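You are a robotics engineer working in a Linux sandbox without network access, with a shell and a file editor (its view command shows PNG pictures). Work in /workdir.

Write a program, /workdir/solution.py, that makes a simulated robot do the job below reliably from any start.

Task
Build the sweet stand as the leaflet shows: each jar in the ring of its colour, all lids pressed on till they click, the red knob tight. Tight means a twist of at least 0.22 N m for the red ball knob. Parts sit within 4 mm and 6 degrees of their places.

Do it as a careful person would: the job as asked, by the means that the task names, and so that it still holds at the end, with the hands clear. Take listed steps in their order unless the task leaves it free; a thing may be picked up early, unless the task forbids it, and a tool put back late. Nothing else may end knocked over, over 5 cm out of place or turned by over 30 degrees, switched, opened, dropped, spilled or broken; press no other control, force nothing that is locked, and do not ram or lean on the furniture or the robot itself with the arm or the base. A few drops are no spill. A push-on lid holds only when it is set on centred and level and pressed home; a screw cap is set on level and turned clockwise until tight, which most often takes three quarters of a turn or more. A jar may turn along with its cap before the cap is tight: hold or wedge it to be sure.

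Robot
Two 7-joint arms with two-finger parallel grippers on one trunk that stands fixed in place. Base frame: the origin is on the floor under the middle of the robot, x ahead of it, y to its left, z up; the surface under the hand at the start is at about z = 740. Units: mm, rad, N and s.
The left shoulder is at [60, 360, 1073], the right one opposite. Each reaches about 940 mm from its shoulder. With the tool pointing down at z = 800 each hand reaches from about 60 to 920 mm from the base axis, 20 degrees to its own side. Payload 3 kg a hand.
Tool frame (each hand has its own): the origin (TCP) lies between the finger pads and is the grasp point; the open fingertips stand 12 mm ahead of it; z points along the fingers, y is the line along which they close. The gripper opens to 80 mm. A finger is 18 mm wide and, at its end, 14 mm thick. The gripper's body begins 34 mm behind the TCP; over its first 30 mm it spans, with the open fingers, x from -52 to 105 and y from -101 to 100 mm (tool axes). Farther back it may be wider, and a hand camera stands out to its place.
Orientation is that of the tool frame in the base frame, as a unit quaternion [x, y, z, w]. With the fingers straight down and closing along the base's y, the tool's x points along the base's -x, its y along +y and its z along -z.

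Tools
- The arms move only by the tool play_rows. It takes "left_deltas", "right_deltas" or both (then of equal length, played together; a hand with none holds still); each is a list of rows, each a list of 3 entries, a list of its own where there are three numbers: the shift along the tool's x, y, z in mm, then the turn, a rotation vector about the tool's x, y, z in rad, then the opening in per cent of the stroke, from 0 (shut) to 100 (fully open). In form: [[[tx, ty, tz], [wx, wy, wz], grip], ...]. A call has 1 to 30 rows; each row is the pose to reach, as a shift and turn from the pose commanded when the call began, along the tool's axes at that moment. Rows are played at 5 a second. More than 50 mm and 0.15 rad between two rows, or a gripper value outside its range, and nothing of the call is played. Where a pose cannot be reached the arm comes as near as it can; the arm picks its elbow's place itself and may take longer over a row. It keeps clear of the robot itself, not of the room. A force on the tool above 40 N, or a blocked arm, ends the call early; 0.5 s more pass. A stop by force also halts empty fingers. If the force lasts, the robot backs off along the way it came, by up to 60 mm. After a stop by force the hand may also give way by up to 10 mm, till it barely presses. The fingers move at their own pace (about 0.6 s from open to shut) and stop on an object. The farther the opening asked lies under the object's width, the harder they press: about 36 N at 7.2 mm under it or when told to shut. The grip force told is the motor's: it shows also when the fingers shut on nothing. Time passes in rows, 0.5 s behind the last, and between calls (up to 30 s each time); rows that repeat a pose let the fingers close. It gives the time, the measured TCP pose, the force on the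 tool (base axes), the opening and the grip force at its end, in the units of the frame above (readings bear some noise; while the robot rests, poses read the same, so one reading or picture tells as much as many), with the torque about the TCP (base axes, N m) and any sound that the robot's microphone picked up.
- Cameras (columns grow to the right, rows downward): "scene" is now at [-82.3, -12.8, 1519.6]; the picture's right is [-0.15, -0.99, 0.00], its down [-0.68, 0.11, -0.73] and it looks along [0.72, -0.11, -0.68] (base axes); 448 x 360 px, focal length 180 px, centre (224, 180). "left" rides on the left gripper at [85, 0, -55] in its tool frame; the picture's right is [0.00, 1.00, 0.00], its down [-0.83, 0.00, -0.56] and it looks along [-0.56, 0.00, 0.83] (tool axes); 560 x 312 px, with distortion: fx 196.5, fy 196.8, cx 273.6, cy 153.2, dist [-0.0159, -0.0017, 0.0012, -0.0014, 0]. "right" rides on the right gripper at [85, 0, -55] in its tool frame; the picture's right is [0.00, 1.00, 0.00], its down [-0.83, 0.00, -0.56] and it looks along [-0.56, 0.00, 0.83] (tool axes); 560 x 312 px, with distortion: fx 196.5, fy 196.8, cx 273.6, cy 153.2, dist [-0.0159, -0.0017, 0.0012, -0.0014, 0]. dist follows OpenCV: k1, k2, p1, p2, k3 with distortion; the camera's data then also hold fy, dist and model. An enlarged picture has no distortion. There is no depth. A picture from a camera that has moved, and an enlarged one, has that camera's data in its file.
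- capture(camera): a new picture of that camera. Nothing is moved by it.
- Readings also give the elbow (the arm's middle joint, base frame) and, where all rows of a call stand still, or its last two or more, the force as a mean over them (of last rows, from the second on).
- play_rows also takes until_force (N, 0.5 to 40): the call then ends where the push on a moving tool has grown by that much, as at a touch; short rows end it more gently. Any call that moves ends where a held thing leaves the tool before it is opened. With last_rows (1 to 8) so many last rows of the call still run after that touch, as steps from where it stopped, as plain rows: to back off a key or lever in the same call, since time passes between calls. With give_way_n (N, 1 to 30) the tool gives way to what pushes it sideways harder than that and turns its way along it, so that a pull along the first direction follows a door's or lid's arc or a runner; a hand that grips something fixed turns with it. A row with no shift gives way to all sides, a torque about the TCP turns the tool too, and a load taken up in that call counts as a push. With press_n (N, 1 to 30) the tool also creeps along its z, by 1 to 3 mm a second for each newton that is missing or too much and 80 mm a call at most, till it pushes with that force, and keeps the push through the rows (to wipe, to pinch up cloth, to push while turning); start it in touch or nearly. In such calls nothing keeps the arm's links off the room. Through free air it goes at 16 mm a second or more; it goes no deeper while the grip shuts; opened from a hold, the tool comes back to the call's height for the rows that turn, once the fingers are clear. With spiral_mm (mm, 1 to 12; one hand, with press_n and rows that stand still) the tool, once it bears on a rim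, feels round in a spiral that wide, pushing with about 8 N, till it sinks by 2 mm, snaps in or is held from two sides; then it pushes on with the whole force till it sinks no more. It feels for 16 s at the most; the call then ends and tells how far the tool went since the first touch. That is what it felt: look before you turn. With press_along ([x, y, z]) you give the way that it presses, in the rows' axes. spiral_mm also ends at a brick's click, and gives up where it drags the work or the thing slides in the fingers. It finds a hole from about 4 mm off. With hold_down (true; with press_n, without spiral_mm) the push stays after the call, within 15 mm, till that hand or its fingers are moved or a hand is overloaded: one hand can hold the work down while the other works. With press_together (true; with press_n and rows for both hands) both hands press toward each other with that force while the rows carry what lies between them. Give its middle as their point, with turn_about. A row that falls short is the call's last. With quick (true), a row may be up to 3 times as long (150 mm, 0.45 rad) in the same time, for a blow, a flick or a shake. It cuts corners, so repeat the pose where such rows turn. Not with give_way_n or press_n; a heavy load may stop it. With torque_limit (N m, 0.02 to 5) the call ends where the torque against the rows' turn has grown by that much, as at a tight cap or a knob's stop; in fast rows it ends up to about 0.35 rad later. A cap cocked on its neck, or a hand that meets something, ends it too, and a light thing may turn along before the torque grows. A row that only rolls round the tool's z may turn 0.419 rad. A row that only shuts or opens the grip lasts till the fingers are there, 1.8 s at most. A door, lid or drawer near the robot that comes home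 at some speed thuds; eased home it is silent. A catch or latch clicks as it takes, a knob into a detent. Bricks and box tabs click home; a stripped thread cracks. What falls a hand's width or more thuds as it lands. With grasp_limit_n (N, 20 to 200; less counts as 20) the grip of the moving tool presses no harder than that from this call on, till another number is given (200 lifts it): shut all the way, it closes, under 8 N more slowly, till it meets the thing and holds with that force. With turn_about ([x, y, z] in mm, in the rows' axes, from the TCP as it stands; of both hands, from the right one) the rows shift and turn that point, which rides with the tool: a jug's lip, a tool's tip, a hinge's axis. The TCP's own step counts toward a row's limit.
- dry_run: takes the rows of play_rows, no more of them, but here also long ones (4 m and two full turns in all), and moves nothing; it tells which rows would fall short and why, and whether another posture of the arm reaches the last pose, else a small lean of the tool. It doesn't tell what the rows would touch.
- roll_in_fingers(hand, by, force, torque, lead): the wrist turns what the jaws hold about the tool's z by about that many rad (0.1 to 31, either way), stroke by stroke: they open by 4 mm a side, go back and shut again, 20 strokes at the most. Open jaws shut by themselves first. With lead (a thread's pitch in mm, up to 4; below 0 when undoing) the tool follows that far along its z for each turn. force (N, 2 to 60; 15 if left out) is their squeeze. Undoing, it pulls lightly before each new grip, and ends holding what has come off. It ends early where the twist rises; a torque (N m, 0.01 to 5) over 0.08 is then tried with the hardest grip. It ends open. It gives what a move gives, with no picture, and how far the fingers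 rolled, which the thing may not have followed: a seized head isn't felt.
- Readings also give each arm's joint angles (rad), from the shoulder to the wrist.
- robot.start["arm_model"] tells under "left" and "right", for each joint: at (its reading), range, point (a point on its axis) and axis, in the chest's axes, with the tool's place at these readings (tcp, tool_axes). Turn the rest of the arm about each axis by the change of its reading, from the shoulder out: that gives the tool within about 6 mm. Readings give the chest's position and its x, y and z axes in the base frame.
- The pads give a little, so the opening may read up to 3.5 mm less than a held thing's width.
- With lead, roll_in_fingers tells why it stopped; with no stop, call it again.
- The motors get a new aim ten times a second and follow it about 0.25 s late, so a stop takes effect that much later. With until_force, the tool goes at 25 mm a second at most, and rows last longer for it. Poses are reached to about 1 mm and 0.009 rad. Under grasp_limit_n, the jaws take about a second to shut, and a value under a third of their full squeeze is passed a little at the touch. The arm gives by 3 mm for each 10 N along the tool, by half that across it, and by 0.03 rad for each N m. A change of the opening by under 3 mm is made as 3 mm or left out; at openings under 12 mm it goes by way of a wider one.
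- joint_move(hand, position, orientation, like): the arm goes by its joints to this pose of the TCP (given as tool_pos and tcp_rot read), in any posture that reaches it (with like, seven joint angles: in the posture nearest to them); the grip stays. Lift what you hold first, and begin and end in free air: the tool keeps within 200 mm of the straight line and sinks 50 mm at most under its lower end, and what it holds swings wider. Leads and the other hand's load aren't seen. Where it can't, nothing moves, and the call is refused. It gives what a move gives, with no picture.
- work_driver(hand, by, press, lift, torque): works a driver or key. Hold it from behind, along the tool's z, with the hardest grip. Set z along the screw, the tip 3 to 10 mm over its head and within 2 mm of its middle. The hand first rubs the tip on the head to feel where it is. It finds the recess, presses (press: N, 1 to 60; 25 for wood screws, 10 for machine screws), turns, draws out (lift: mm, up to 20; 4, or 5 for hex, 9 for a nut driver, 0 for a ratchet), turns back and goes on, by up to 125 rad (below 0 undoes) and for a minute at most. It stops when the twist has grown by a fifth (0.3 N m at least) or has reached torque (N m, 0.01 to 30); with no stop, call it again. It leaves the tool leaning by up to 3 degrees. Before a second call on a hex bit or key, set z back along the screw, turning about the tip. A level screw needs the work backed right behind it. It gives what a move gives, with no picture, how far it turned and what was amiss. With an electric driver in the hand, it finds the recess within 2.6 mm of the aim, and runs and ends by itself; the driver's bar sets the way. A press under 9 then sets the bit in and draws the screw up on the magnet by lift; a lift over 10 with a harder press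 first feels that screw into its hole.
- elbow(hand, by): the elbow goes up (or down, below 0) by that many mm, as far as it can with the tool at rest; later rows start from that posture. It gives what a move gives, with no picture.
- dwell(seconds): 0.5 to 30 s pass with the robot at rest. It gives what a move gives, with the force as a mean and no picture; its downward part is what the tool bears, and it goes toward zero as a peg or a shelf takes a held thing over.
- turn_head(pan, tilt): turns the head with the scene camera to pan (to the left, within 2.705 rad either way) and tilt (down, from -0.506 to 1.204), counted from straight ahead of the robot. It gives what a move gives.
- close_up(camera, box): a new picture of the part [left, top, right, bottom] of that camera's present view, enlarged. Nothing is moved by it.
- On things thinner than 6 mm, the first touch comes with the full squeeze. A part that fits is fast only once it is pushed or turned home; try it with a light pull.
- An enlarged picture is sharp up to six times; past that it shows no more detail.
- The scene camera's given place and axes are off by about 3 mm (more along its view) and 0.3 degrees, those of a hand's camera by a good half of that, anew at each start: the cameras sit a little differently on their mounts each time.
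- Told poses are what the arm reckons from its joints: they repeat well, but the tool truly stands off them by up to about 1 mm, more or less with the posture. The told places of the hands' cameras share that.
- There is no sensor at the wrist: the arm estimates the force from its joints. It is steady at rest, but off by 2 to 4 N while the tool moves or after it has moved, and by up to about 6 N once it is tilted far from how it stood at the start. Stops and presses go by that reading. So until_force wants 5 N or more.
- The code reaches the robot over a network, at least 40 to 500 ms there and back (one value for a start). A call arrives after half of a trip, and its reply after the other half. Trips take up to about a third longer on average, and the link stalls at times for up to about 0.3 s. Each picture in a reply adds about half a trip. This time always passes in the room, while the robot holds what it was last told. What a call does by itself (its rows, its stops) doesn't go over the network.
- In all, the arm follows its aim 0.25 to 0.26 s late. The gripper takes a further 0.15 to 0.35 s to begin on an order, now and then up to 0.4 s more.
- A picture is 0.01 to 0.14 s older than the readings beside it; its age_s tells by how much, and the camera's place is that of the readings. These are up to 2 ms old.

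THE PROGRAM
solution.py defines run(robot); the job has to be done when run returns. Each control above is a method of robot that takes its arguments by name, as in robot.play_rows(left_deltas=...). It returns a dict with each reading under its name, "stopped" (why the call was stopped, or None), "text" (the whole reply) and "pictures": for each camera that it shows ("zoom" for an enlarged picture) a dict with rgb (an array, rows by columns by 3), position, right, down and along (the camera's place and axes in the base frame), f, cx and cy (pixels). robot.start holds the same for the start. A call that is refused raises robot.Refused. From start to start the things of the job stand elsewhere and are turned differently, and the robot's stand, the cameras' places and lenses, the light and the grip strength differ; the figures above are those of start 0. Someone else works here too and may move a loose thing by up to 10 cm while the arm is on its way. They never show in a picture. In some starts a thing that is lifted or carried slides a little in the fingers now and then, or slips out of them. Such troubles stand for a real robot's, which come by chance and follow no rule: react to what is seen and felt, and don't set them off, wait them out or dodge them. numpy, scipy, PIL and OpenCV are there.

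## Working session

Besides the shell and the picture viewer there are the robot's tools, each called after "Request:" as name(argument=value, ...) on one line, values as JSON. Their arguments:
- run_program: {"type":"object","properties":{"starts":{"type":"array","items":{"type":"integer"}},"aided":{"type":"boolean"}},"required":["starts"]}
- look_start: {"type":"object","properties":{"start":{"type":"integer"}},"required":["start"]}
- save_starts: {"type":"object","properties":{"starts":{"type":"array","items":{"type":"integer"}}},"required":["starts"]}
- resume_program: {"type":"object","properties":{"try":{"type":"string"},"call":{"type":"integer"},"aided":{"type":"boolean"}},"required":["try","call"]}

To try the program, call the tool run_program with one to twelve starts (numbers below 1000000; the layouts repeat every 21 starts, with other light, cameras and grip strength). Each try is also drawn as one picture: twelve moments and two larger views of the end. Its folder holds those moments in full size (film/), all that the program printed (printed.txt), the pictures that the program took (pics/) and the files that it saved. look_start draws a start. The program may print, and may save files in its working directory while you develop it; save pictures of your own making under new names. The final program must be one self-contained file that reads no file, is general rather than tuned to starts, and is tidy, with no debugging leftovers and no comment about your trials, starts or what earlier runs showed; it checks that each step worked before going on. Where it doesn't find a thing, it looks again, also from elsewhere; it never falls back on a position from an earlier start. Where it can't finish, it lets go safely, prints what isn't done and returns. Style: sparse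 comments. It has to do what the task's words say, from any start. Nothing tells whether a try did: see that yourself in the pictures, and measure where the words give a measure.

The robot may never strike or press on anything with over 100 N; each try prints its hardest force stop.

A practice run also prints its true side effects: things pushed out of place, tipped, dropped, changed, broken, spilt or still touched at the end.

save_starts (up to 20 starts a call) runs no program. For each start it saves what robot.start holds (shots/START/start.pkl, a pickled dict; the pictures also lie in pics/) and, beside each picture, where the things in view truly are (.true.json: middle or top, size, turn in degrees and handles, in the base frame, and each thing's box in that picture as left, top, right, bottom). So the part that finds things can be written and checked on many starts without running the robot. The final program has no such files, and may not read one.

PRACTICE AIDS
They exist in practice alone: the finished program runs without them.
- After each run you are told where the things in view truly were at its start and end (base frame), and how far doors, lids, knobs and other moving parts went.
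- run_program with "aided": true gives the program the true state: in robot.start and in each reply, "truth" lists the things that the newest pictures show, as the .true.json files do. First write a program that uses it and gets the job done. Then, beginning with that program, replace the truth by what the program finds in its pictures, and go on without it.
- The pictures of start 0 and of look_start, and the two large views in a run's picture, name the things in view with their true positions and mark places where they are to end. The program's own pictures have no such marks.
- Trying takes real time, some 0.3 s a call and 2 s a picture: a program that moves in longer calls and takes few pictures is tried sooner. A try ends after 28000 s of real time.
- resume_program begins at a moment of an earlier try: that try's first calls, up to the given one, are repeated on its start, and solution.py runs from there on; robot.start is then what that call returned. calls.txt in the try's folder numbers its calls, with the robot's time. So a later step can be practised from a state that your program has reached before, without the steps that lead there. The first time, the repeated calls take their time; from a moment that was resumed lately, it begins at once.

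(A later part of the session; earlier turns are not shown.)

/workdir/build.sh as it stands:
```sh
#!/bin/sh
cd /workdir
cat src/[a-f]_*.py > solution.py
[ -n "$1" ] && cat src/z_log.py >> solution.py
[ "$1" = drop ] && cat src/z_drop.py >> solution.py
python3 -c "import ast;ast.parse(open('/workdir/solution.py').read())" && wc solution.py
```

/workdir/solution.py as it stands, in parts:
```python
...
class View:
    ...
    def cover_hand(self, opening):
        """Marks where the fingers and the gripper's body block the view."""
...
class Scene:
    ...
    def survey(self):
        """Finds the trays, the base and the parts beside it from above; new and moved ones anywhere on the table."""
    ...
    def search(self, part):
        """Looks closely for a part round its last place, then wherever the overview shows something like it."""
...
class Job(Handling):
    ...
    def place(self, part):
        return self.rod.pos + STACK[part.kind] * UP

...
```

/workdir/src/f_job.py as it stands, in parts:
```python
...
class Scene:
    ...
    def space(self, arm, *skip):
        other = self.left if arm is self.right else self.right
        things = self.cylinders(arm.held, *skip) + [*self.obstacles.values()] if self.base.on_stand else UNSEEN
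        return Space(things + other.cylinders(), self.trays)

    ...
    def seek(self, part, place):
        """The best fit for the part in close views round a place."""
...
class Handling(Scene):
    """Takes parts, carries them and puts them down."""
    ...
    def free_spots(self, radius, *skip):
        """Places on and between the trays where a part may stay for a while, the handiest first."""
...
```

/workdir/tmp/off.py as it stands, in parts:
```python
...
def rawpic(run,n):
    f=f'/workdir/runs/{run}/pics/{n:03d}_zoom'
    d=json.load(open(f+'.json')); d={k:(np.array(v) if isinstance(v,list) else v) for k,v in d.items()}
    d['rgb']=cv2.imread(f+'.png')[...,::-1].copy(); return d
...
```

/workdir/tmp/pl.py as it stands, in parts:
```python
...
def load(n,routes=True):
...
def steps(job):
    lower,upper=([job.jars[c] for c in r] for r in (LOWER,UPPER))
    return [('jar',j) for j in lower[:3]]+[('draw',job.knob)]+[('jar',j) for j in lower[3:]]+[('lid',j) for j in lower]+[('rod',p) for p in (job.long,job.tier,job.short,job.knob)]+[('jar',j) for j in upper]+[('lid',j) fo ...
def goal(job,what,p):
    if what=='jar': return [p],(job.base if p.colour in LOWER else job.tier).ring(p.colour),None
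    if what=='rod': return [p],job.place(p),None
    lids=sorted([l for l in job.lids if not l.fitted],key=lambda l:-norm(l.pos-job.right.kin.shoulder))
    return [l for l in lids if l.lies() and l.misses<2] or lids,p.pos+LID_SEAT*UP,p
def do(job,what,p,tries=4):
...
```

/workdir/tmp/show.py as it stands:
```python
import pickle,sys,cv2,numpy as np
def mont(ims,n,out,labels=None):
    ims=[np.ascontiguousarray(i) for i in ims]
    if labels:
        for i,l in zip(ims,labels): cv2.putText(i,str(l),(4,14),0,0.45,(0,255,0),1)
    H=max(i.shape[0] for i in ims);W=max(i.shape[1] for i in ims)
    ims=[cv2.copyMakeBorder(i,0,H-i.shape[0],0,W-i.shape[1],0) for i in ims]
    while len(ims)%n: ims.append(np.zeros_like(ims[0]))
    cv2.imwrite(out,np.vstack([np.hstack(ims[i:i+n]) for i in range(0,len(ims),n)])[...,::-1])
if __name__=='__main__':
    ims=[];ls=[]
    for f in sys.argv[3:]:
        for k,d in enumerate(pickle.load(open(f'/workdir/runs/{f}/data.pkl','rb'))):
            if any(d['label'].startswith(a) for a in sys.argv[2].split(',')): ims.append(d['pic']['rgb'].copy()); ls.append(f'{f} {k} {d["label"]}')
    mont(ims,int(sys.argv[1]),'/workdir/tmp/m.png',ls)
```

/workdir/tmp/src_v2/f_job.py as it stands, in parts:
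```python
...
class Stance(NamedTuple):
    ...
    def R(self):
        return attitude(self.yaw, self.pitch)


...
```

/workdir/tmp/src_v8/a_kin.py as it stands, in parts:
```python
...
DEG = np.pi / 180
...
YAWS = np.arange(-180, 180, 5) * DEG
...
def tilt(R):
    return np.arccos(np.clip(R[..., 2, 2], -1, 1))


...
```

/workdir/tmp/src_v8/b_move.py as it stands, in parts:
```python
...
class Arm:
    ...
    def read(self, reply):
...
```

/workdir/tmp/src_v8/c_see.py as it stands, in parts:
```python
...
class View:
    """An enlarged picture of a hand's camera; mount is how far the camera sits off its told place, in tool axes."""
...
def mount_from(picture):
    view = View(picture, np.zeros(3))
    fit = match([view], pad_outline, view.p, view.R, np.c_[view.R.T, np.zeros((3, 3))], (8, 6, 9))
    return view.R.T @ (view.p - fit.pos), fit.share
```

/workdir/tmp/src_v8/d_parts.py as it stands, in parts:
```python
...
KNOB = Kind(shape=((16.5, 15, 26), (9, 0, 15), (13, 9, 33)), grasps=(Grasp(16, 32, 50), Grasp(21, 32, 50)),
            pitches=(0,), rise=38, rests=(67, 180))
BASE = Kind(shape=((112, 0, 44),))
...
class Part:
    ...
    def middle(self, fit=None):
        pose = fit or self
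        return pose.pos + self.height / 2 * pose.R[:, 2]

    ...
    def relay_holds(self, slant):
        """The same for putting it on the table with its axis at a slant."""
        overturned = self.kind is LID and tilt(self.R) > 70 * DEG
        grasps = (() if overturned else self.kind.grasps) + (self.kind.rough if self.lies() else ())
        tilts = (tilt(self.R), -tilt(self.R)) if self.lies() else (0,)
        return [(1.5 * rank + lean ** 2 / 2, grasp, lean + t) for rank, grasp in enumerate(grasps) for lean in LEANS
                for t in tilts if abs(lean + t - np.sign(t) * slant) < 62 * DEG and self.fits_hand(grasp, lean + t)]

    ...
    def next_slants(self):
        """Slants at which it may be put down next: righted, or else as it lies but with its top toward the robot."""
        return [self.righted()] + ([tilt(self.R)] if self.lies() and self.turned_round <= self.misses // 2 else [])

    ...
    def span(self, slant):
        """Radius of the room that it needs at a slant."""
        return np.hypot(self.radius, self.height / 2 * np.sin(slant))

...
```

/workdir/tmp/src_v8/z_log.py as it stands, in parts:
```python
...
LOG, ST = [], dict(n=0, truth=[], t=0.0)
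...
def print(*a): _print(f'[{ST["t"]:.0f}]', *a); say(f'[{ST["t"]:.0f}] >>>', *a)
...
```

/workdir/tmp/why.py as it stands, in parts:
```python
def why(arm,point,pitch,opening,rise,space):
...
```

View /workdir/tmp/m113.png

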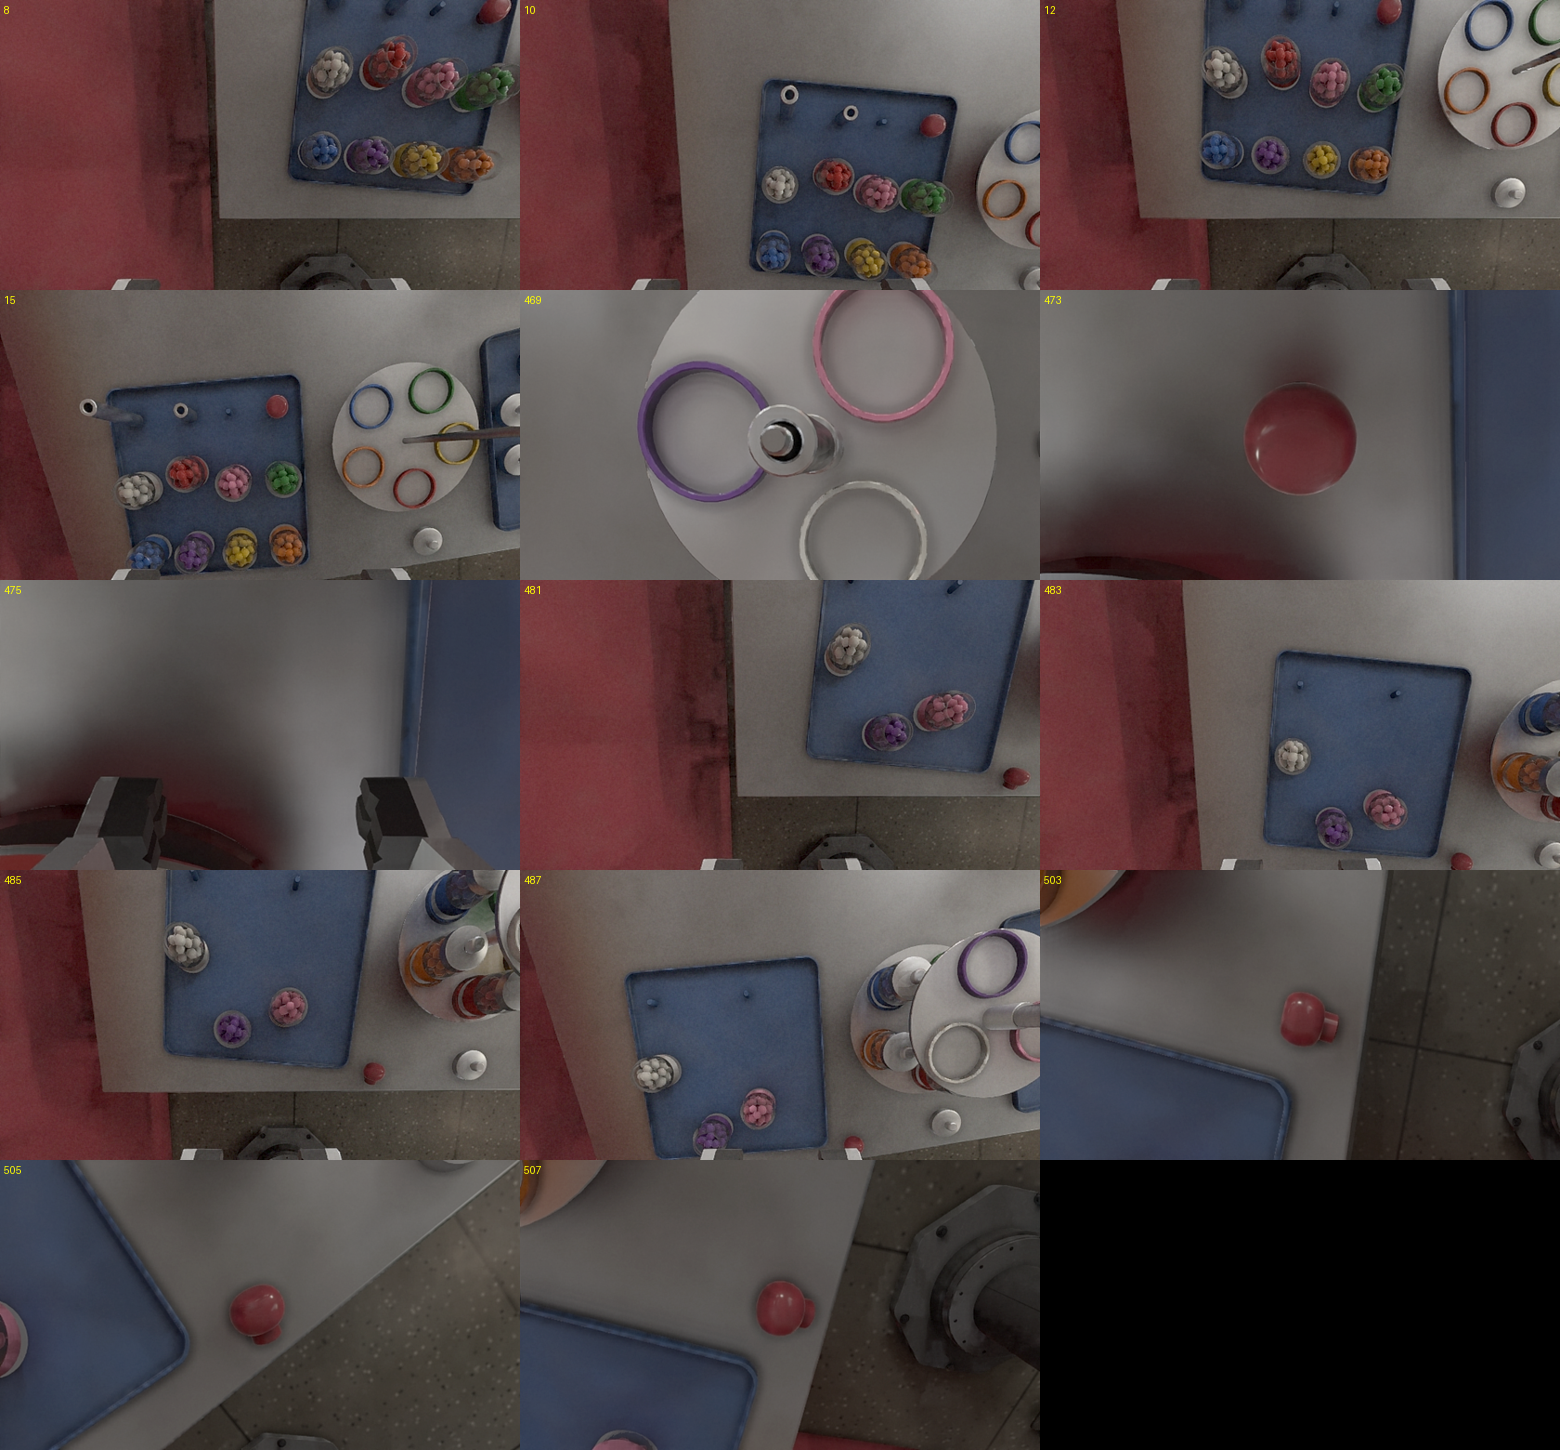

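```bash
cd /workdir && for f in sk.py st.py q3.py pl.py cases.py kn.py off.py why.py; do echo "=== $f"; cat tmp/$f; done; cat runs/035_start113/pics/473_zoom.json; echo; cat runs/035_start113/pics/475_zoom.json
```

```text
=== sk.py
"""non-knob searches, offline, scene from logged truth"""
exec(open('/workdir/tmp/kn.py').read())
def truth_scene(job,r,k):
    latest={}
    for n in range(1,k+3):
        for t in r.pics.get(n,{}).get('truth',[]):
            latest[t['name'],t.get('id',0)]=t
    return latest
out=[]
for run in sys.argv[2:]:
    r,C=cases(run); job=load(int(run.split('start')[1])%21)
    for name,ks,place,l in [c for c in C if c[0]!='knob']:
        # standing parts from the truth seen up to here
        T=[t for k in ks for t in r.pics[k]['truth']]
        for p in job.parts:
            if p.kind not in (BASE,ROD): p.pos=None
        lids=iter(job.lids); seen=[]
        for t in T:
            P=tpos(t)
            if any(t['name']==n and norm(P-q)<3 for n,q in seen): continue
            seen.append((t['name'],P))
            if 'base' in t['name']: job.move_stand(P,rot_z((t['yaw']+90)*DEG)); continue
            p=next(lids) if 'lid' in t['name'] else job.tier if 'tier' in t['name'] else job.long if 'long' in t['name'] else job.short if 'short' in t['name'] else job.jars.get(t['name'].split()[0]) if 'jar' in t['name'] else None
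            if p is None or t['tilt']>5: continue
            p.pos,p.R=P,rot_z((t['yaw']+90)*DEG) if p is job.tier else np.eye(3)
        was=np.array(eval(re.findall(r'array\((\[.*?\])\)',l)[1]))
        if name=='lid':
            for q in job.lids:
                if q.pos is not None and norm(q.pos-was)<12: q.pos=None
            part=Part('lid',LID)
        else: part=[p for p in job.parts if p.name==name][0]
        part.seat=None
        V=[View(r.pic(k),r.pics[k]['mount']) for k in ks]; [v.cover_hand(r.pics[k]['opening']) for v,k in zip(V,ks)]
        it=iter(V); job.inspect=lambda *a:next(it); t0=time.time(); f=job.seek(part,place)
        print(len(out),run,name,ks[0],f.pos.round(),round(tilt(f.R)/DEG),round(f.share,2),f.points,'| was',was.round(),l.split('->')[1].split(')')[1],f'{time.time()-t0:.0f}s',flush=True); out.append(0)
=== st.py
import re,glob,collections,sys
for grp in sys.argv[1:]:
    takes=collections.Counter(); slips=collections.Counter(); slides=[]; n=0
    for f in sorted(glob.glob(f'/workdir/runs/{grp}_*/log.txt')):
        L=open(f).read().split('\n'); inj=False; n+=1; best={}
        for l in L:
            m=re.search(r"take \('\w+', '(.*?)'",l)
            if m: takes[m[1].split()[-1]]+=1
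            if 'INJECT' in l: inj=True
            m=re.search(r'setback: the (.*) slipped out',l)
            if m:
                if not inj: slips[m[1].split()[-1]]+=1
                inj=False
            m=re.search(r'#(\d+) check_hold (.*) share (\S+) .*prior \[(.*?)\]',l)
            if m and m[1] not in best:
                z=float(m[4].split()[2]); best[m[1]]=z
                if abs(z)>2.5: slides.append((f.split('start')[1][:2],m[2],z))
    print(grp,n,dict(takes),dict(slips)); print('  ',slides[:60])
=== q3.py
exec(open('/workdir/tmp/pl.py').read())
j=Part('j',JAR); print([(p,j.fits_hand(JAR.grasps[0],p*DEG)) for p in (0,10,20,30,35,40,-20,-30,-40,-55)])
for n in map(int,sys.argv[1:]):
    job=load(n); t0=time.time()
    for what,p in steps(job): do(job,what,p)
    print(n,f'{time.time()-t0:.0f}s',[t.replace(' jar','').replace(', ',',') for t in job.trace if 'jar' in t or ' c' not in t],flush=True)
=== pl.py
"""planning only, whole job, from surveyed states"""
exec(open('/workdir/tmp/off.py').read())
def yp(R): return round(np.arctan2(-R[2, 0], -R[2, 2]) / DEG), round(np.arctan2(-R[0, 1], R[1, 1]) / DEG)
def load(n,routes=True):
    f=glob.glob(f'/workdir/runs/02[34]_start{42+n}/state.pkl')[0]; S=pickle.load(open(f,'rb'))
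    job=Job(Stub(n)); job.trace=[]
    for i,p in enumerate(job.parts): p.pos,p.R=S['parts'][i]
    job.base.on_stand=job.rod.on_stand=True; job.trays=[Tray(*t) for t in S['trays']]; job.obstacles=S['obstacles']
    def setq(arm,q): arm.q=np.array(q); arm.p,arm.R=arm.kin.forward(q)[:2]
    for arm in job.arms:
        arm.swing=lambda q,arm=arm:setq(arm,q)
        if not routes: arm.route=lambda goal,space,arm=arm:[arm.q,goal]
        setq(arm,arm.nearest(np.array(PARKING[arm.side]),attitude(0.,0.),arm.q)); arm.parked=True
    def take(arm,part,plan):
        job.call_on(arm); arm.opening=plan.grasp.opening; job.come_over(arm,plan.take)
        axis = plan.take.R.T @ part.R[:, 2]
        axes = Rotation.align_vectors([axis * [1, 0, 1]], [axis])[0].as_matrix() @ plan.take.R.T @ part.R
        foot=PAD+plan.take.R.T@(part.pos-part.grip_point(plan.height))*[1,0,1]
        arm.hold(part,foot,axes); arm.opening=plan.grasp.width; part.on_stand=False
        job.trace.append(f'{arm.side[0]} {part.name} h{plan.grasp.height} {yp(plan.take.R)}>{yp(plan.put.R)} c{plan.cost:.1f}'); job.last=plan
        try: job.come_over(arm,plan.put)
        except Trouble: arm.hold(None); raise
    def set_down(arm,spot,R):
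        p=arm.held; R=R@arm.axes; t=tilt(R)/DEG; az=np.arctan2(R[1,2],R[0,2]); arm.hold(None); arm.opening+=10
        t=min((0,*p.kind.rests),key=lambda r:abs(r-t)) if t>60 else 0
        p.R=rot_z(az)@rot_y(t*DEG) if t else rot_z(heading(R)); p.pos=p.foot_over(spot,p.R[:,2]); p.on_stand=False
        job.trace[-1]+=f' @{spot[:2].astype(int).tolist()}'+(f' t{t} az{az/DEG:.0f}' if t else '')
    job.take,job.set_down,job.search=take,set_down,lambda p:None
    return job
def steps(job):
    lower,upper=([job.jars[c] for c in r] for r in (LOWER,UPPER))
    return [('jar',j) for j in lower[:3]]+[('draw',job.knob)]+[('jar',j) for j in lower[3:]]+[('lid',j) for j in lower]+[('rod',p) for p in (job.long,job.tier,job.short,job.knob)]+[('jar',j) for j in upper]+[('lid',j) for j in upper]
def goal(job,what,p):
    if what=='jar': return [p],(job.base if p.colour in LOWER else job.tier).ring(p.colour),None
    if what=='rod': return [p],job.place(p),None
    lids=sorted([l for l in job.lids if not l.fitted],key=lambda l:-norm(l.pos-job.right.kin.shoulder))
    return [l for l in lids if l.lies() and l.misses<2] or lids,p.pos+LID_SEAT*UP,p
def do(job,what,p,tries=4):
    if what=='draw': return job.draw_in(p)
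    for k in range(tries):
        c,seat,sup=goal(job,what,p)
        try: job.fetch(c,seat,sup)
        except Trouble as e: job.trace.append(f'!! {e}'); continue
        q=job.right.held; job.right.hold(None); job.right.opening+=10; q.pos,q.R,q.on_stand,q.fitted=seat,job.base.R,True,True
        return True
    job.trace.append(f'FAILED {what} {p.name}')
if sys.argv[0].endswith('pl.py'):
    for n in map(int,sys.argv[1:]):
        job=load(n); t0=time.time()
        for what,p in steps(job): do(job,what,p)
        print(n,f'{time.time()-t0:.0f}s',[t for t in job.trace if '@' in t or ' c' not in t or float(t.split(' c')[-1].split()[0])>2],flush=True)
=== cases.py
exec(open('/workdir/tmp/pl.py').read())
C=[(9,3,(622,-86),90,-71),(4,12,(620,-102),90,88),(19,5,(873,-298),141,-170),(15,15,(800,-21),180,128),(4,2,(752,219),180,-37),(20,5,(877,-306),141,167),(20,14,(842,119),90,-40),(12,17,(666,-322),141,11),(12,10,(819,42),90,-10),(7,10,(743,104),90,-41),(4,10,(778,226),90,-165)]
for i in map(int,sys.argv[1:]):
    n,k,xy,slant,az=C[i]; xy=np.array(xy,float); job=load(n,routes=False); S=[s for s in steps(job) if s[0]!='draw']
    for what,p in S[:k]:
        c,seat,sup=goal(job,what,p); q=c[0]; q.pos,q.R,q.on_stand,q.fitted=seat,job.base.R,True,True
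    what,p=S[k]; c,seat,sup=goal(job,what,p); q=c[0]
    q.R=rot_z(az*DEG)@rot_y(slant*DEG); q.pos=q.foot_over(np.r_[xy,floor_at(xy,job.trays)],q.R[:,2]); q.misses=1
    t0=time.time(); ok=do(job,what,p,4)
    print('OK ' if q.fitted else 'BAD',i,n,k,q.name,xy.round(),slant,round(az),f'{time.time()-t0:.0f}s',job.trace,flush=True)
=== kn.py
"""knob searches, offline"""
exec(open('/workdir/tmp/pl.py').read())
import re
def cases(run):
    r=Run(run); ks=[k for k,d in r.pics.items() if 'seek' in d['by']]; L=[l for l in open(f'/workdir/runs/{run}/log.txt') if '] seek (' in l]; out=[]
    for l in L:
        t=float(re.search(r'\[(\d+)\]',l)[1]); k=[k for k in ks if r.pics[k]['t']<=t+.6][-3:]; place=np.array(eval(re.search(r'array\((\[.*?\])\)',l)[1]))
        out.append((re.search(r"seek \('(.*?)'",l)[1],k,place,l))
    return r,out
if sys.argv[0].endswith('kn.py'):
  out=[]
  for run in sys.argv[2:]:
    r,C=cases(run); job=load(int(run.split('start')[1])%21)
    for what,p in [s for s in steps(job) if s[0]!='draw'][:13]:
        c,seat,sup=goal(job,what,p); q=c[0]; q.pos,q.R,q.on_stand,q.fitted=seat,job.base.R,True,True
    for name,ks,place,l in [c for c in C if c[0]=='knob'][:9]:
        V=[View(r.pic(k),r.pics[k]['mount']) for k in ks]; [v.cover_hand(r.pics[k]['opening']) for v,k in zip(V,ks)]
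        it=iter(V); job.inspect=lambda *a:next(it); t0=time.time(); f=job.seek(job.knob,place)
        print(len(out),run,ks[0],f.pos,round(tilt(f.R)/DEG),round(f.share,2),f.points,'| was',l.split('->')[1].split(')')[1],f'{time.time()-t0:.0f}s',flush=True)
        ims=[]
        for v,k in zip(V,ks):
            p=r.pic(k); im=overlay(p,v,[(job.knob.outline,f.pos,f.R)],3); c=v.project(job.knob.middle(f))*3; s=3*v.f*28/norm(v.eye-f.pos)
            ims.append(cv2.warpAffine(im,np.array([[65/s,0,65-c[0]*65/s],[0,65/s,65-c[1]*65/s]]),(130,130),flags=cv2.INTER_AREA))
        out.append(np.hstack(ims))
  mont(out,4,sys.argv[1],range(len(out)))
=== off.py
"""offline scene from a run's first survey"""
exec(open('/workdir/tmp/dev.py').read())
exec(compile(open('/workdir/src/f_job.py').read(),'/workdir/src/f_job.py','exec'))
class Stub:
    class Refused(Exception): pass
    def __init__(s,n): s.start=pickle.load(open(f'/workdir/shots/{n%21%20}/start.pkl','rb'))
def scene(run,first=None):
    r=Run(run); job=Job(Stub(int(run.split('start')[1])))
    ks=[k for k,d in r.pics.items() if 'overview' in d['by']]
    ks=ks[:9] if first is None else [k for k in ks if k>=first][:9]
    job.overview=lambda spread:[View(r.pic(k),r.pics[k]['mount']) for k in ks]
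    def park(arm):
        p,R=np.array(PARKING[arm.side]),attitude(0.,0.); arm.q=arm.nearest(p,R,arm.q); arm.p,arm.R=p*1.,R; arm.parked=True
    job.park=park
    for a in job.arms: park(a)
    job.survey()
    return r,job
def advance(job,stage):
    """puts parts on the stand: 1 jars, 2 lids, 3 long, 4 tier, 5 short, 6 knob, 7 upper jars"""
    b=job.base
    def on(p,pos): p.pos,p.on_stand,p.fitted=pos,True,True
    lids=sorted(job.lids,key=lambda l:-norm(l.pos-job.right.kin.shoulder))
    for c,l in zip(LOWER,lids):
        if stage>=1: on(job.jars[c],b.ring(c))
        if stage>=2: on(l,b.ring(c)+LID_SEAT*UP)
    for s,p in ((3,job.long),(4,job.tier),(5,job.short),(6,job.knob)):
        if stage>=s: on(p,b.pos+STACK[p.kind]*UP); p.R=b.R
    if stage>=7:
        for c in UPPER: on(job.jars[c],job.tier.ring(c))
import json
def rawpic(run,n):
    f=f'/workdir/runs/{run}/pics/{n:03d}_zoom'
    d=json.load(open(f+'.json')); d={k:(np.array(v) if isinstance(v,list) else v) for k,v in d.items()}
    d['rgb']=cv2.imread(f+'.png')[...,::-1].copy(); return d
def scene2(run,ks=None):
    job=Job(Stub(int(run.split('start')[1])))
    ns=sorted(int(f.split('/')[-1].split('_')[0]) for f in glob.glob(f'/workdir/runs/{run}/pics/*zoom.png'))
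    m=[mount_from(rawpic(run,n))[0] for n in ns[:2]]
    ks=ks or ns[2:11]
    job.overview=lambda spread:[View(rawpic(run,k),m[i>=4]) for i,k in enumerate(ks)]
    def park(arm):
        p,R=np.array(PARKING[arm.side]),attitude(0.,0.); arm.q=arm.nearest(p,R,arm.q); arm.p,arm.R=p*1.,R; arm.parked=True
    job.park=park
    for a in job.arms: park(a)
    job.survey()
    return job
=== why.py
def why(arm,point,pitch,opening,rise,space):
    R, balls = attitude(YAWS, pitch + 0 * YAWS), hand_balls(opening)
    low = point - R @ PAD
    heights = np.linspace(0, rise, int(rise / 22) + 2)
    gap, floor = space.tool_gap(low + heights[:, None, None] * UP, R, balls)
    gap, floor = gap.min(0), floor.min(0); s=''
    costs=arm.approaches(point,pitch,opening,rise,space)[0]
    for i in range(len(YAWS)):
        if np.isnan(gap[i]): s+=' '; continue
        q = arm.postures(low[i], R[i]); high = arm.postures(low[i] + rise * UP, R[i])
        if not len(q): s+='.'
        elif not len(high): s+=','
        elif gap[i]<=3.5: s+='g'
        elif floor[i]<=.5: s+='f'
        elif np.isfinite(costs[i]): s+=str(min(9,int(costs[i])))
        else:
            _, _, c, r = arm.kin.forward(q)
            s+='L' if (space.gap(c,r)<=8).all() else 'T' if ((c[...,2]-r).min(-1)-TABLE-20<=8).all() else 'E' if np.isinf(arm.strain(q,space)).all() else 'H'
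    return s
{"position": [577.2, -57.0, 906.4], "right": [0.2614, 0.9652, 0.0005], "down": [0.7996, -0.2168, 0.56], "along": [0.5406, -0.1461, -0.8285], "f": 591.8, "cx": 278.0, "cy": 194.8, "age_s": 0.018}
{"position": [577.4, -57.5, 850.0], "right": [0.2603, 0.9656, 0.0], "down": [0.8, -0.2157, 0.5599], "along": [0.5406, -0.1457, -0.8285], "f": 415.1, "cx": 277.0, "cy": 83.8, "age_s": 0.019}
```

```bash
cd /workdir && cat tmp/dev.py; cat > tmp/c113.py <<'E'
exec(open('/workdir/tmp/pl.py').read()); exec(open('/workdir/tmp/why.py').read())
run='035_start113'
job=load(113%21,routes=False)
print([(p.name,p.pos.round()) for p in job.parts if p.kind in (BASE,KNOB)],job.trays)
for what,p in [s for s in steps(job) if s[0]!='draw'][:13]:
    c,seat,sup=goal(job,what,p); q=c[0]; q.pos,q.R,q.on_stand,q.fitted=seat,job.base.R,True,True
job.jars['pink'].pos=np.array([700.,80,744])
m=[mount_from(rawpic(run,n))[0] for n in (2,4)]
k=job.knob
for ks in ((503,505,507),(533,535,537),(563,565,567)):
    V=[View(rawpic(run,n),m[1]) for n in ks]; it=iter(V); job.inspect=lambda *a:next(it)
    f=job.seek(k,np.array([620.,-70,740])); print(ks,f.pos,f.R[:,2],tilt(f.R)/DEG,f.share,f.points)
k.pos,k.R=f.pos,f.R; k.misses=1
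print('middle',k.middle(),'az',np.arctan2(k.R[1,2],k.R[0,2])/DEG)
for slant in k.next_slants():
    print('slant',slant/DEG)
    for arm in job.arms:
        takes=job.takes(arm,k); space=job.space(arm,k)
        for d,g,pitch in k.relay_holds(slant):
            c,_=takes(g,pitch)
            print(arm.side,g.height,round(pitch/DEG),c.min().round(1),YAWS[c.argmin()]/DEG)
E
python3 tmp/c113.py
```

```text
import pickle,sys,time,glob
sys.path.insert(0,'/workdir/tmp')
from show import mont
for _f in sorted(glob.glob('/workdir/src/[a-e]_*.py')): exec(compile(open(_f).read(),_f,'exec'))
from scipy.optimize import least_squares
cv2.setNumThreads(1)
np.set_printoptions(precision=2,suppress=True,linewidth=170)
def loadrun(n): return pickle.load(open(f'/workdir/runs/{n}/data.pkl','rb'))
def overlay(pic,view,items,sc=1,blockers=()):
    im=cv2.resize(pic['rgb'],None,fx=sc,fy=sc,interpolation=cv2.INTER_CUBIC)
    im=np.clip(im*min(3,110/np.median(im)),0,255).astype(np.uint8)
    for outline,pos,R in items:
        for u in view.edges(outline,pos,R,blockers)[1]:
            cv2.circle(im,tuple((((u+.5)*sc-.5)*16).round().astype(int).tolist()),12,(0,255,0),-1,cv2.LINE_AA,4)
    return im
def tfind(T,name): return [t for t in T if name in t['name']]
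def tpos(t): return np.array([*t['centre'][:2],t['foot_top_z'][0]])
def bundle(pics,things,m0=np.zeros(6),free_f=False,iters=(6,4,3,2.5,2.5),blockers=()):
    """things: list of [outline,pos,yaw]; returns mount, f scale, things"""
    x=np.r_[m0*[1,1,1,1000,1000,1000],0,np.concatenate([np.r_[p,y/DEG] for _,p,y in things])]
    V=[View(p,m0) for p in pics]
    def setv(x):
        for v,p in zip(V,pics):
            A=np.array([p[k] for k in ('right','down','along')]).T
            v.eye=p['position']+A@x[:3]; v.axes=A@Rotation.from_rotvec(x[3:6]/1000).as_matrix(); v.f=p['f']*(1+x[6]/1000)
    for reach in iters:
        setv(x); obs=[]
        for v in V:
            for k,(o,_,_) in enumerate(things):
                pos,R=x[7+4*k:10+4*k],rot_z(x[10+4*k]*DEG)
                P,u,n,mix=v.edges(o,pos,R,blockers)
                if len(P)<10: continue
                off,sure=v.offsets(u,n,mix,reach); obs.append((v,k,(P-pos)@R,u+off[:,None]*n,n,np.sqrt(sure)))
        def res(x):
            setv(x)
            return np.concatenate([((v.project(x[7+4*k:10+4*k]+L@rot_z(x[10+4*k]*DEG).T)-u)*n).sum(1)*w for v,k,L,u,n,w in obs]+[x[:3]/5,x[3:6]/5,[x[6]*(.1 if free_f else 100)]])
        r=least_squares(res,x,loss='cauchy',f_scale=.2*reach); x=r.x
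    return x,np.median(abs(r.fun))

def mounts(D):
    out={}
    for d in D:
        if d['label']=='open': out[d['side']]=mount_from(d['pic'])[0]
    return out
class Run:
    def __init__(s,n):
        s.name=n; s.log=pickle.load(open(f'/workdir/runs/{n}/log.pkl','rb')); s.pics={d['n']:d for d in s.log if d['k']=='pic'}
        s.files=sorted(glob.glob(f'/workdir/runs/{n}/pics/*zoom.png'),key=lambda f:int(f.split('/')[-1].split('_')[0])); s.files=s.files[len(s.files)-len(s.pics):] if len(s.files)>len(s.pics) else s.files
        s.matches=[d for d in s.log if d['k']=='match' and d['by'] not in('refine','mount_from')]
    def pic(s,n): return dict(s.pics[n]['cam'],rgb=cv2.imread(s.files[n-1])[...,::-1].copy())
    def view(s,n):
        d=s.pics[n]; v=View(s.pic(n),d['mount']); v.cover_hand(d['opening']); return v
def part_of(name):
    k={'base':BASE,'upper tier':TIER,'long sleeve':LONG,'short sleeve':SHORT,'lid':LID,'knob':KNOB,'rod':ROD}.get(name,JAR)
    return Part(name,k,name.split()[0] if k is JAR else None)
[('base', array([ 789., -194.,  740.])), ('knob', array([873.,  -9., 744.]))] [Tray(middle=array([774., 114.]), yaw=np.float64(-0.10471975511965978)), Tray(middle=array([ 772., -500.]), yaw=np.float64(0.07853981633974483))]
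(503, 505, 507) [578.58 -67.1  747.47] [ 0.93 -0.09  0.36] 69.06836246453325 0.7525810980978662 200
(533, 535, 537) [578.22 -67.49 747.18] [ 0.92 -0.11  0.37] 68.43604871838214 0.7965679895978206 200
(563, 565, 567) [578.88 -66.47 747.71] [ 0.92 -0.14  0.38] 67.87640926806552 0.7807012014007441 199
middle [594.   -68.75 753.93] az -8.563922119696372
slant 0.0
left 16 -58 0.3 170.0
left 16 -48 1.4 175.0
left 16 -38 2.0 175.0
left 16 -33 inf -180.0
left 16 -28 inf -180.0
left 16 48 0.1 -10.0
left 16 38 1.0 -5.0
left 16 28 inf -180.0
left 16 18 inf -180.0
left 16 13 inf -180.0
left 21 -58 0.4 170.0
left 21 -48 1.7 175.0
left 21 -38 2.6 175.0
left 21 -33 inf -180.0
left 21 -28 inf -180.0
left 21 48 0.1 -10.0
left 21 38 1.3 -5.0
left 21 28 inf -180.0
left 21 18 inf -180.0
left 21 13 inf -180.0
right 16 -58 0.3 170.0
right 16 -48 1.4 175.0
right 16 -38 2.0 175.0
right 16 -33 2.8 175.0
right 16 -28 inf -180.0
right 16 48 0.1 -10.0
right 16 38 1.0 -10.0
right 16 28 inf -180.0
right 16 18 inf -180.0
right 16 13 inf -180.0
right 21 -58 0.4 170.0
right 21 -48 1.7 175.0
right 21 -38 2.5 175.0
right 21 -33 3.3 175.0
right 21 -28 inf -180.0
right 21 48 0.1 -10.0
right 21 38 1.2 -5.0
right 21 28 inf -180.0
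right 21 18 inf -180.0
right 21 13 inf -180.0
slant 67.87640926806552
left 16 68 0.1 -10.0
left 16 -68 0.1 170.0
left 16 78 0.1 -10.0
left 16 -58 0.3 170.0
left 16 88 0.1 -10.0
left 16 -48 1.4 175.0
left 16 98 0.1 -10.0
left 16 -38 2.0 175.0
left 16 103 0.1 -10.0
left 16 -33 inf -180.0
left 16 108 inf -180.0
left 16 -28 inf -180.0
left 16 48 0.1 -10.0
left 16 -88 0.1 170.0
left 16 38 1.0 -5.0
left 16 -98 0.1 170.0
left 16 28 inf -180.0
left 16 -108 0.2 170.0
left 16 18 inf -180.0
left 16 -118 0.3 170.0
left 16 13 inf -180.0
left 16 -123 0.3 170.0
left 21 68 0.1 -10.0
left 21 -68 0.1 170.0
left 21 78 0.1 -10.0
left 21 -58 0.4 170.0
left 21 88 0.1 -10.0
left 21 -48 1.7 175.0
left 21 98 0.1 -10.0
left 21 -38 2.6 175.0
left 21 103 0.1 -10.0
left 21 -33 inf -180.0
left 21 108 inf -180.0
left 21 -28 inf -180.0
left 21 48 0.1 -10.0
left 21 -88 0.1 170.0
left 21 38 1.3 -5.0
left 21 -98 0.1 170.0
left 21 28 inf -180.0
left 21 -108 0.2 170.0
left 21 18 inf -180.0
left 21 -118 0.3 170.0
left 21 13 inf -180.0
left 21 -123 0.3 170.0
right 16 68 0.1 -10.0
right 16 -68 0.1 170.0
right 16 78 0.1 -10.0
right 16 -58 0.3 170.0
right 16 88 0.1 -10.0
right 16 -48 1.4 175.0
right 16 98 0.1 -10.0
right 16 -38 2.0 175.0
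right 16 103 0.1 -10.0
right 16 -33 2.8 175.0
right 16 108 inf -180.0
right 16 -28 inf -180.0
right 16 48 0.1 -10.0
right 16 -88 0.1 170.0
right 16 38 1.0 -10.0
right 16 -98 0.2 170.0
right 16 28 inf -180.0
right 16 -108 0.2 170.0
right 16 18 inf -180.0
right 16 -118 0.2 170.0
right 16 13 inf -180.0
right 16 -123 0.2 170.0
right 21 68 0.1 -10.0
right 21 -68 0.1 170.0
right 21 78 0.1 -10.0
right 21 -58 0.4 170.0
right 21 88 0.1 -10.0
right 21 -48 1.7 175.0
right 21 98 0.1 -10.0
right 21 -38 2.5 175.0
right 21 103 0.1 -10.0
right 21 -33 3.3 175.0
right 21 108 inf -180.0
right 21 -28 inf -180.0
right 21 48 0.1 -10.0
right 21 -88 0.1 170.0
right 21 38 1.2 -5.0
right 21 -98 0.2 170.0
right 21 28 inf -180.0
right 21 -108 0.2 170.0
right 21 18 inf -180.0
right 21 -118 0.2 170.0
right 21 13 inf -180.0
right 21 -123 0.2 170.0
```

```bash
cd /workdir && python3 - <<'E'
s=open('tmp/c113.py').read()
s=s[:s.index("for slant in k.next_slants")].replace("((503,505,507),(533,535,537),(563,565,567))","((503,505,507),)")
s+='''
import pickle
pickle.dump((k.pos,k.R),open('/workdir/tmp/k113.pkl','wb'))
print([ (p.name,p.pos.round()) for p in job.parts if not p.on_stand])
print(job.free_spots(k.span(0),k))
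t0=time.time(); print(do(job,'rod',k),job.trace,time.time()-t0)
'''
open('tmp/c113b.py','w').write(s)
E
python3 tmp/c113b.py; python3 - <<'E'
import json,glob
for n in (481,483,485,487,492,495,497,499,501,503,505,507,512,514,516,518,522):
    d=json.load(open(f'/workdir/runs/035_start113/pics/{n}_zoom.json')); print(n,d['position'],d['along'])
E
```

```text
[('base', array([ 789., -194.,  740.])), ('knob', array([873.,  -9., 744.]))] [Tray(middle=array([774., 114.]), yaw=np.float64(-0.10471975511965978)), Tray(middle=array([ 772., -500.]), yaw=np.float64(0.07853981633974483))]
(503, 505, 507) [578.58 -67.1  747.47] [ 0.93 -0.09  0.36] 69.06836246453325 0.7525810980978662 200
middle [593.92 -68.61 753.36] az -5.648335733496189
[('knob', array([579., -67., 747.])), ('purple jar', array([668., 163., 744.])), ('pink jar', array([700.,  80., 744.])), ('white jar', array([783., 228., 744.])), ('lid', array([ 650., -471.,  744.])), ('lid', array([ 655., -546.,  744.])), ('lid', array([ 607., -235.,  740.]))]
[array([660., -80., 740.]), array([640.,  20., 744.]), array([780.,  20., 744.]), array([700.,   0., 744.]), array([820.,  60., 744.]), array([800., 120., 744.]), array([860.,  20., 744.]), array([740., 140., 744.]), array([ 660., -300.,  740.]), array([680., 240., 744.]), array([840., 160., 744.]), array([880.,  80., 744.])]
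True ['l knob h16 (10, 175)>(-59, -170) c0.1 @[660, -80]', 'r knob h16 (0, -15)>(0, -25) c0.4'] 1.629730224609375
481 [654.0, 327.3, 1179.6] [-0.1746, -0.0013, -0.9846]
483 [805.6, 218.4, 1180.3] [-0.1757, 0.0024, -0.9845]
485 [664.6, 123.9, 1180.3] [-0.1768, 0.0004, -0.9843]
487 [813.1, 26.4, 1180.2] [-0.1706, 0.0322, -0.9848]
492 [674.5, -545.3, 1179.9] [-0.1763, -0.0004, -0.9843]
495 [825.9, -434.4, 1179.5] [-0.1797, -0.0022, -0.9838]
497 [665.4, -312.6, 1180.0] [-0.1771, -0.003, -0.9842]
499 [789.4, -122.4, 1179.9] [-0.1766, -0.0323, -0.9838]
501 [640.4, -55.3, 1180.3] [-0.175, -0.029, -0.9842]
503 [528.0, -69.1, 986.4] [-0.0351, 0.2115, -0.9767]
505 [621.7, -2.6, 986.5] [-0.1225, 0.1045, -0.9869]
507 [621.6, -134.9, 985.7] [-0.0897, 0.5238, -0.8471]
512 [659.3, 341.4, 1179.6] [-0.1788, -0.0014, -0.9839]
514 [833.0, 225.7, 1180.0] [-0.1763, -0.0007, -0.9843]
516 [661.8, 114.9, 1179.8] [-0.1765, -0.0002, -0.9843]
518 [812.8, 25.2, 1179.7] [-0.1744, 0.0309, -0.9842]
522 [657.0, -548.3, 1180.1] [-0.1801, 0.0002, -0.9837]
```

```bash
cd /workdir && cat >> src/z_log.py <<'E'
_fetch = Handling.fetch
def fetch(self, *a, **k):
    try: return _fetch(self, *a, **k)
    except Trouble as e:
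        if 'no way' in str(e) or 'no free' in str(e):
            ST['d'] = ST.get('d', 0) + 1
            pickle.dump(dict(parts=[{k: v for k, v in vars(p).items() if k != 'kind'} for p in self.parts], trays=[tuple(t) for t in self.trays], obstacles=self.obstacles,
                             arms=[dict(q=a.q, p=a.p, R=a.R, opening=a.opening, parked=a.parked) for a in self.arms]), open(f'dump{ST["d"]}.pkl', 'wb'))
        raise
Handling.fetch = fetch
E
./build.sh log
```

```text
 1810 11712 91134 solution.py
```

Request:
run_program(starts=[113], aided=true)

```text
start 113: the program ran to its end; ended at 1216 s after 612 calls; force stops 0; side effects: none; picture: runs/036_start113/film.png
truly, at the start (base frame, mm): sweet stand base middle [789.0, -195.0, 874.0], turned -86.0 degrees; red sweet jar middle [797.0, 145.0, 781.0], turned 178.0 degrees; yellow sweet jar middle [662.0, 86.0, 781.0], turned 21.0 degrees; green sweet jar middle [764.0, 1.0, 781.0], turned 8.0 degrees; blue sweet jar middle [675.0, 238.0, 781.0], turned 7.0 degrees; orange sweet jar middle [655.0, 11.0, 781.0], turned 83.0 degrees; pink sweet jar middle [771.0, 76.0, 781.0], turned -180.0 degrees; purple sweet jar middle [668.0, 162.0, 781.0], turned -118.0 degrees; white sweet jar middle [785.0, 228.0, 781.0], turned 170.0 degrees; long spacer sleeve middle [894.0, 218.0, 806.0], turned -5.0 degrees; short spacer sleeve middle [886.0, 129.0, 774.0], turned 168.0 degrees; upper tier middle [838.0, -555.0, 764.0], turned -86.0 degrees; jar lid middle [607.0, -236.0, 754.0], turned -24.0 degrees; jar lid middle [725.0, -391.0, 758.0], turned 4.0 degrees; jar lid middle [805.0, -386.0, 758.0], turned 4.0 degrees; jar lid middle [873.0, -420.0, 758.0], turned 1.0 degrees
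truly, at the end (base frame, mm): sweet stand base middle [789.0, -195.0, 874.0], turned -86.0 degrees; red sweet jar middle [714.0, -201.0, 813.0], turned 153.0 degrees; yellow sweet jar middle [772.0, -270.0, 813.0], turned 5.0 degrees; green sweet jar middle [853.0, -235.0, 813.0], turned -23.0 degrees; blue sweet jar middle [847.0, -146.0, 813.0], turned -103.0 degrees; orange sweet jar middle [760.0, -125.0, 813.0], turned -16.0 degrees; pink sweet jar middle [767.0, -241.0, 943.0], turned 155.0 degrees; purple sweet jar middle [841.0, -191.0, 943.0], turned -162.0 degrees; white sweet jar middle [761.0, -152.0, 943.0], turned 95.0 degrees; long spacer sleeve middle [788.0, -195.0, 838.0], turned -58.0 degrees; short spacer sleeve middle [788.0, -195.0, 971.0], turned 157.0 degrees; upper tier middle [789.0, -195.0, 921.0], turned -86.0 degrees; jar lid middle [767.0, -241.0, 986.0], turned 21.0 degrees; jar lid middle [847.0, -146.0, 856.0], turned -71.0 degrees; jar lid middle [772.0, -270.0, 856.0], turned -11.0 degrees; jar lid middle [853.0, -235.0, 856.0], turned 65.0 degrees
[1216] The stand is built.
[1216] cpu 114
```

```bash
cd /workdir && ./build.sh && cmp solution.py tmp/solution_v8.py && echo clean && grep -nE "relay|clear_way|knob|survey" runs/036_start113/log.txt | cut -c1-220 | head -40
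cat > tmp/c113c.py <<'E'
exec(open('/workdir/tmp/pl.py').read())
run='035_start113'
job=load(113%21,routes=False)
m=[mount_from(rawpic(run,n))[0] for n in (2,4)]
print(m)
for what,p in [s for s in steps(job) if s[0]!='draw'][:13]:
    c,seat,sup=goal(job,what,p); q=c[0]; q.pos,q.R,q.on_stand,q.fitted=seat,job.base.R,True,True
job.jars['pink'].pos=np.array([700.,80,744])
k=job.knob; k.pos=np.array([660.,-80,740]); k.misses=1; k.seat=job.place(k)
del job.search
def state(): print([(p.name,p.pos if p.pos is None else p.pos.round().tolist(),round(tilt(p.R)/DEG),p.astray) for p in job.parts if not p.fitted],job.obstacles,flush=True)
for ov,cl in (((481,483,485,487,492,495,497,499,501),(503,505,507)),((512,514,516,518,522,525,527,529,531),(533,535,537))):
    job.overview=lambda spread:[View(rawpic(run,n),m[i>=4]) for i,n in enumerate(ov)]
    job.survey(); state()
    V=[View(rawpic(run,n),m[1]) for n in cl]; [v.cover_hand(50) for v in V]; it=iter(V); job.inspect=lambda *a:next(it)
    for p in job.parts:
        if p.astray: job.search(p)
    state(); print(k.R[:,2])
    keep=k.pos,k.R
    t0=time.time(); print(do(job,'rod',k,1),job.trace,time.time()-t0)
    k.pos,k.R=keep; k.on_stand=k.fitted=False
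E
python3 tmp/c113c.py
```

```text
 1729 10967 85523 solution.py
clean
3:  [38] survey [] cpu 3.9
39:  [160] relay ('knob', 0, False, array([873.7, -10.3, 744. ])) cpu 7.0
47:  [204] relay ('pink jar', 0, True, array([700. ,  79.8, 744.1])) cpu 2.9
48:  [204] clear_way ('knob', True) cpu 7.8
49:  [207] plan ('knob', [874.0, -10.0, 744.0], (16, (-40, -145), (-40, -160))) cpu 2.5
50:    #30 locate knob share 0.99 moved [-0.2  0.3  0.4] tilt 0.0 
51:    #31 locate knob share 0.99 moved [0.  0.2 0. ] tilt 0.0 
52:  [239] take ('right', 'knob', 31.6) cpu 0.3
53:    #32 check_hold knob share 0.99 moved [-0.  -0.  -0.3] tilt 0.7 
55:  [249] relay ('knob', 0, True, array([659.6, -80.3, 740.1])) cpu 7.6
142:  [535] relay ('long sleeve', 0, True, array([639.9,  -0.6, 744.1])) cpu 4.3
180:  [688] relay ('short sleeve', 0, True, array([640.5,   0. , 744. ])) cpu 10.5
195:  [735] plan ('knob', [660.0, -80.0, 740.0], (16, (0, -15), (0, -5))) cpu 0.5
196:    #87 locate knob share 0.97 moved [-0.1 -0.1 -0.1] tilt 0.0 
197:    #88 locate knob share 0.85 moved [-1.5 -0.1  0.2] tilt 0.0 
198:  [757] take ('right', 'knob', 32.1) cpu 0.5
199:    #89 check_hold knob share 0.91 moved [-0.1  0.  -0.8] tilt 0.7 
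201:    #90 check_hold knob share 0.87 moved [ 0.1 -0.  -0.1] tilt 1.2 
204:  [778] start_knob knob DONE cpu 1.0
205:    #91 locate knob share 0.80 moved [-0.3 -0.4  0.4] tilt 0.0 
206:    #92 locate knob share 0.77 moved [0.2 0.1 0.5] tilt 0.0 
210:  [942] tighten knob DONE cpu 0.7
230:  [1019] relay ('white jar', 0, True, array([779.5,  19.8, 744.4])) cpu 9.1
[array([-0.01, -1.05, -0.66]), array([-0.52, -1.08,  4.11])]
[('base', [789.0, -194.0, 740.0], 0, np.False_), ('rod', [789.0, -194.0, 740.0], 0, np.False_), ('knob', [598.0, -69.0, 740.0], 0, True), ('purple jar', [668.0, 163.0, 744.0], 0, np.False_), ('pink jar', [700.0, 80.0, 744.0], 0, np.False_), ('white jar', [783.0, 228.0, 744.0], 0, np.False_), ('lid', [650.0, -471.0, 744.0], 0, np.False_), ('lid', [655.0, -546.0, 744.0], 0, np.False_), ('lid', [607.0, -235.0, 740.0], 0, np.False_)] {'peg of the long sleeve': (np.float64(893.6061101757605), np.float64(217.81427319661563), 6, 740.0, 775.0), 'peg of the short sleeve': (np.float64(885.542540670418), np.float64(129.5752066303943), 6, 740.0, 775.0)}
[('base', [789.0, -194.0, 740.0], 0, np.False_), ('rod', [789.0, -194.0, 740.0], 0, np.False_), ('knob', [579.0, -67.0, 747.0], 69, False), ('purple jar', [668.0, 163.0, 744.0], 0, np.False_), ('pink jar', [700.0, 80.0, 744.0], 0, np.False_), ('white jar', [783.0, 228.0, 744.0], 0, np.False_), ('lid', [650.0, -471.0, 744.0], 0, np.False_), ('lid', [655.0, -546.0, 744.0], 0, np.False_), ('lid', [607.0, -235.0, 740.0], 0, np.False_)] {'peg of the long sleeve': (np.float64(893.6061101757605), np.float64(217.81427319661563), 6, 740.0, 775.0), 'peg of the short sleeve': (np.float64(885.542540670418), np.float64(129.5752066303943), 6, 740.0, 775.0)}
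[ 0.93 -0.09  0.36]
None ['l knob h16 (10, 175)>(-59, -170) c0.1 @[660, -80]', '!! no way to fetch the knob', 'FAILED rod knob'] 11.499009132385254
[('base', [789.0, -194.0, 740.0], 0, np.False_), ('rod', [789.0, -194.0, 740.0], 0, np.False_), ('knob', [579.0, -67.0, 747.0], 69, np.True_), ('purple jar', [668.0, 163.0, 744.0], 0, np.False_), ('pink jar', [700.0, 80.0, 744.0], 0, np.False_), ('white jar', [783.0, 228.0, 744.0], 0, np.False_), ('lid', [650.0, -471.0, 744.0], 0, np.False_), ('lid', [655.0, -546.0, 744.0], 0, np.False_), ('lid', [607.0, -235.0, 740.0], 0, np.False_)] {'peg of the long sleeve': (np.float64(893.6061101757605), np.float64(217.81427319661563), 6, 740.0, 775.0), 'peg of the short sleeve': (np.float64(885.542540670418), np.float64(129.5752066303943), 6, 740.0, 775.0)}
[('base', [789.0, -194.0, 740.0], 0, np.False_), ('rod', [789.0, -194.0, 740.0], 0, np.False_), ('knob', [578.0, -67.0, 747.0], 68, False), ('purple jar', [668.0, 163.0, 744.0], 0, np.False_), ('pink jar', [700.0, 80.0, 744.0], 0, np.False_), ('white jar', [783.0, 228.0, 744.0], 0, np.False_), ('lid', [650.0, -471.0, 744.0], 0, np.False_), ('lid', [655.0, -546.0, 744.0], 0, np.False_), ('lid', [607.0, -235.0, 740.0], 0, np.False_)] {'peg of the long sleeve': (np.float64(893.6061101757605), np.float64(217.81427319661563), 6, 740.0, 775.0), 'peg of the short sleeve': (np.float64(885.542540670418), np.float64(129.5752066303943), 6, 740.0, 775.0)}
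[ 0.92 -0.11  0.37]
None ['l knob h16 (10, 175)>(-59, -170) c0.1 @[660, -80]', '!! no way to fetch the knob', 'FAILED rod knob', 'l knob h16 (10, 175)>(-58, -170) c0.3 @[660, -80]', '!! no way to fetch the knob', 'FAILED rod knob'] 11.487447738647461
```

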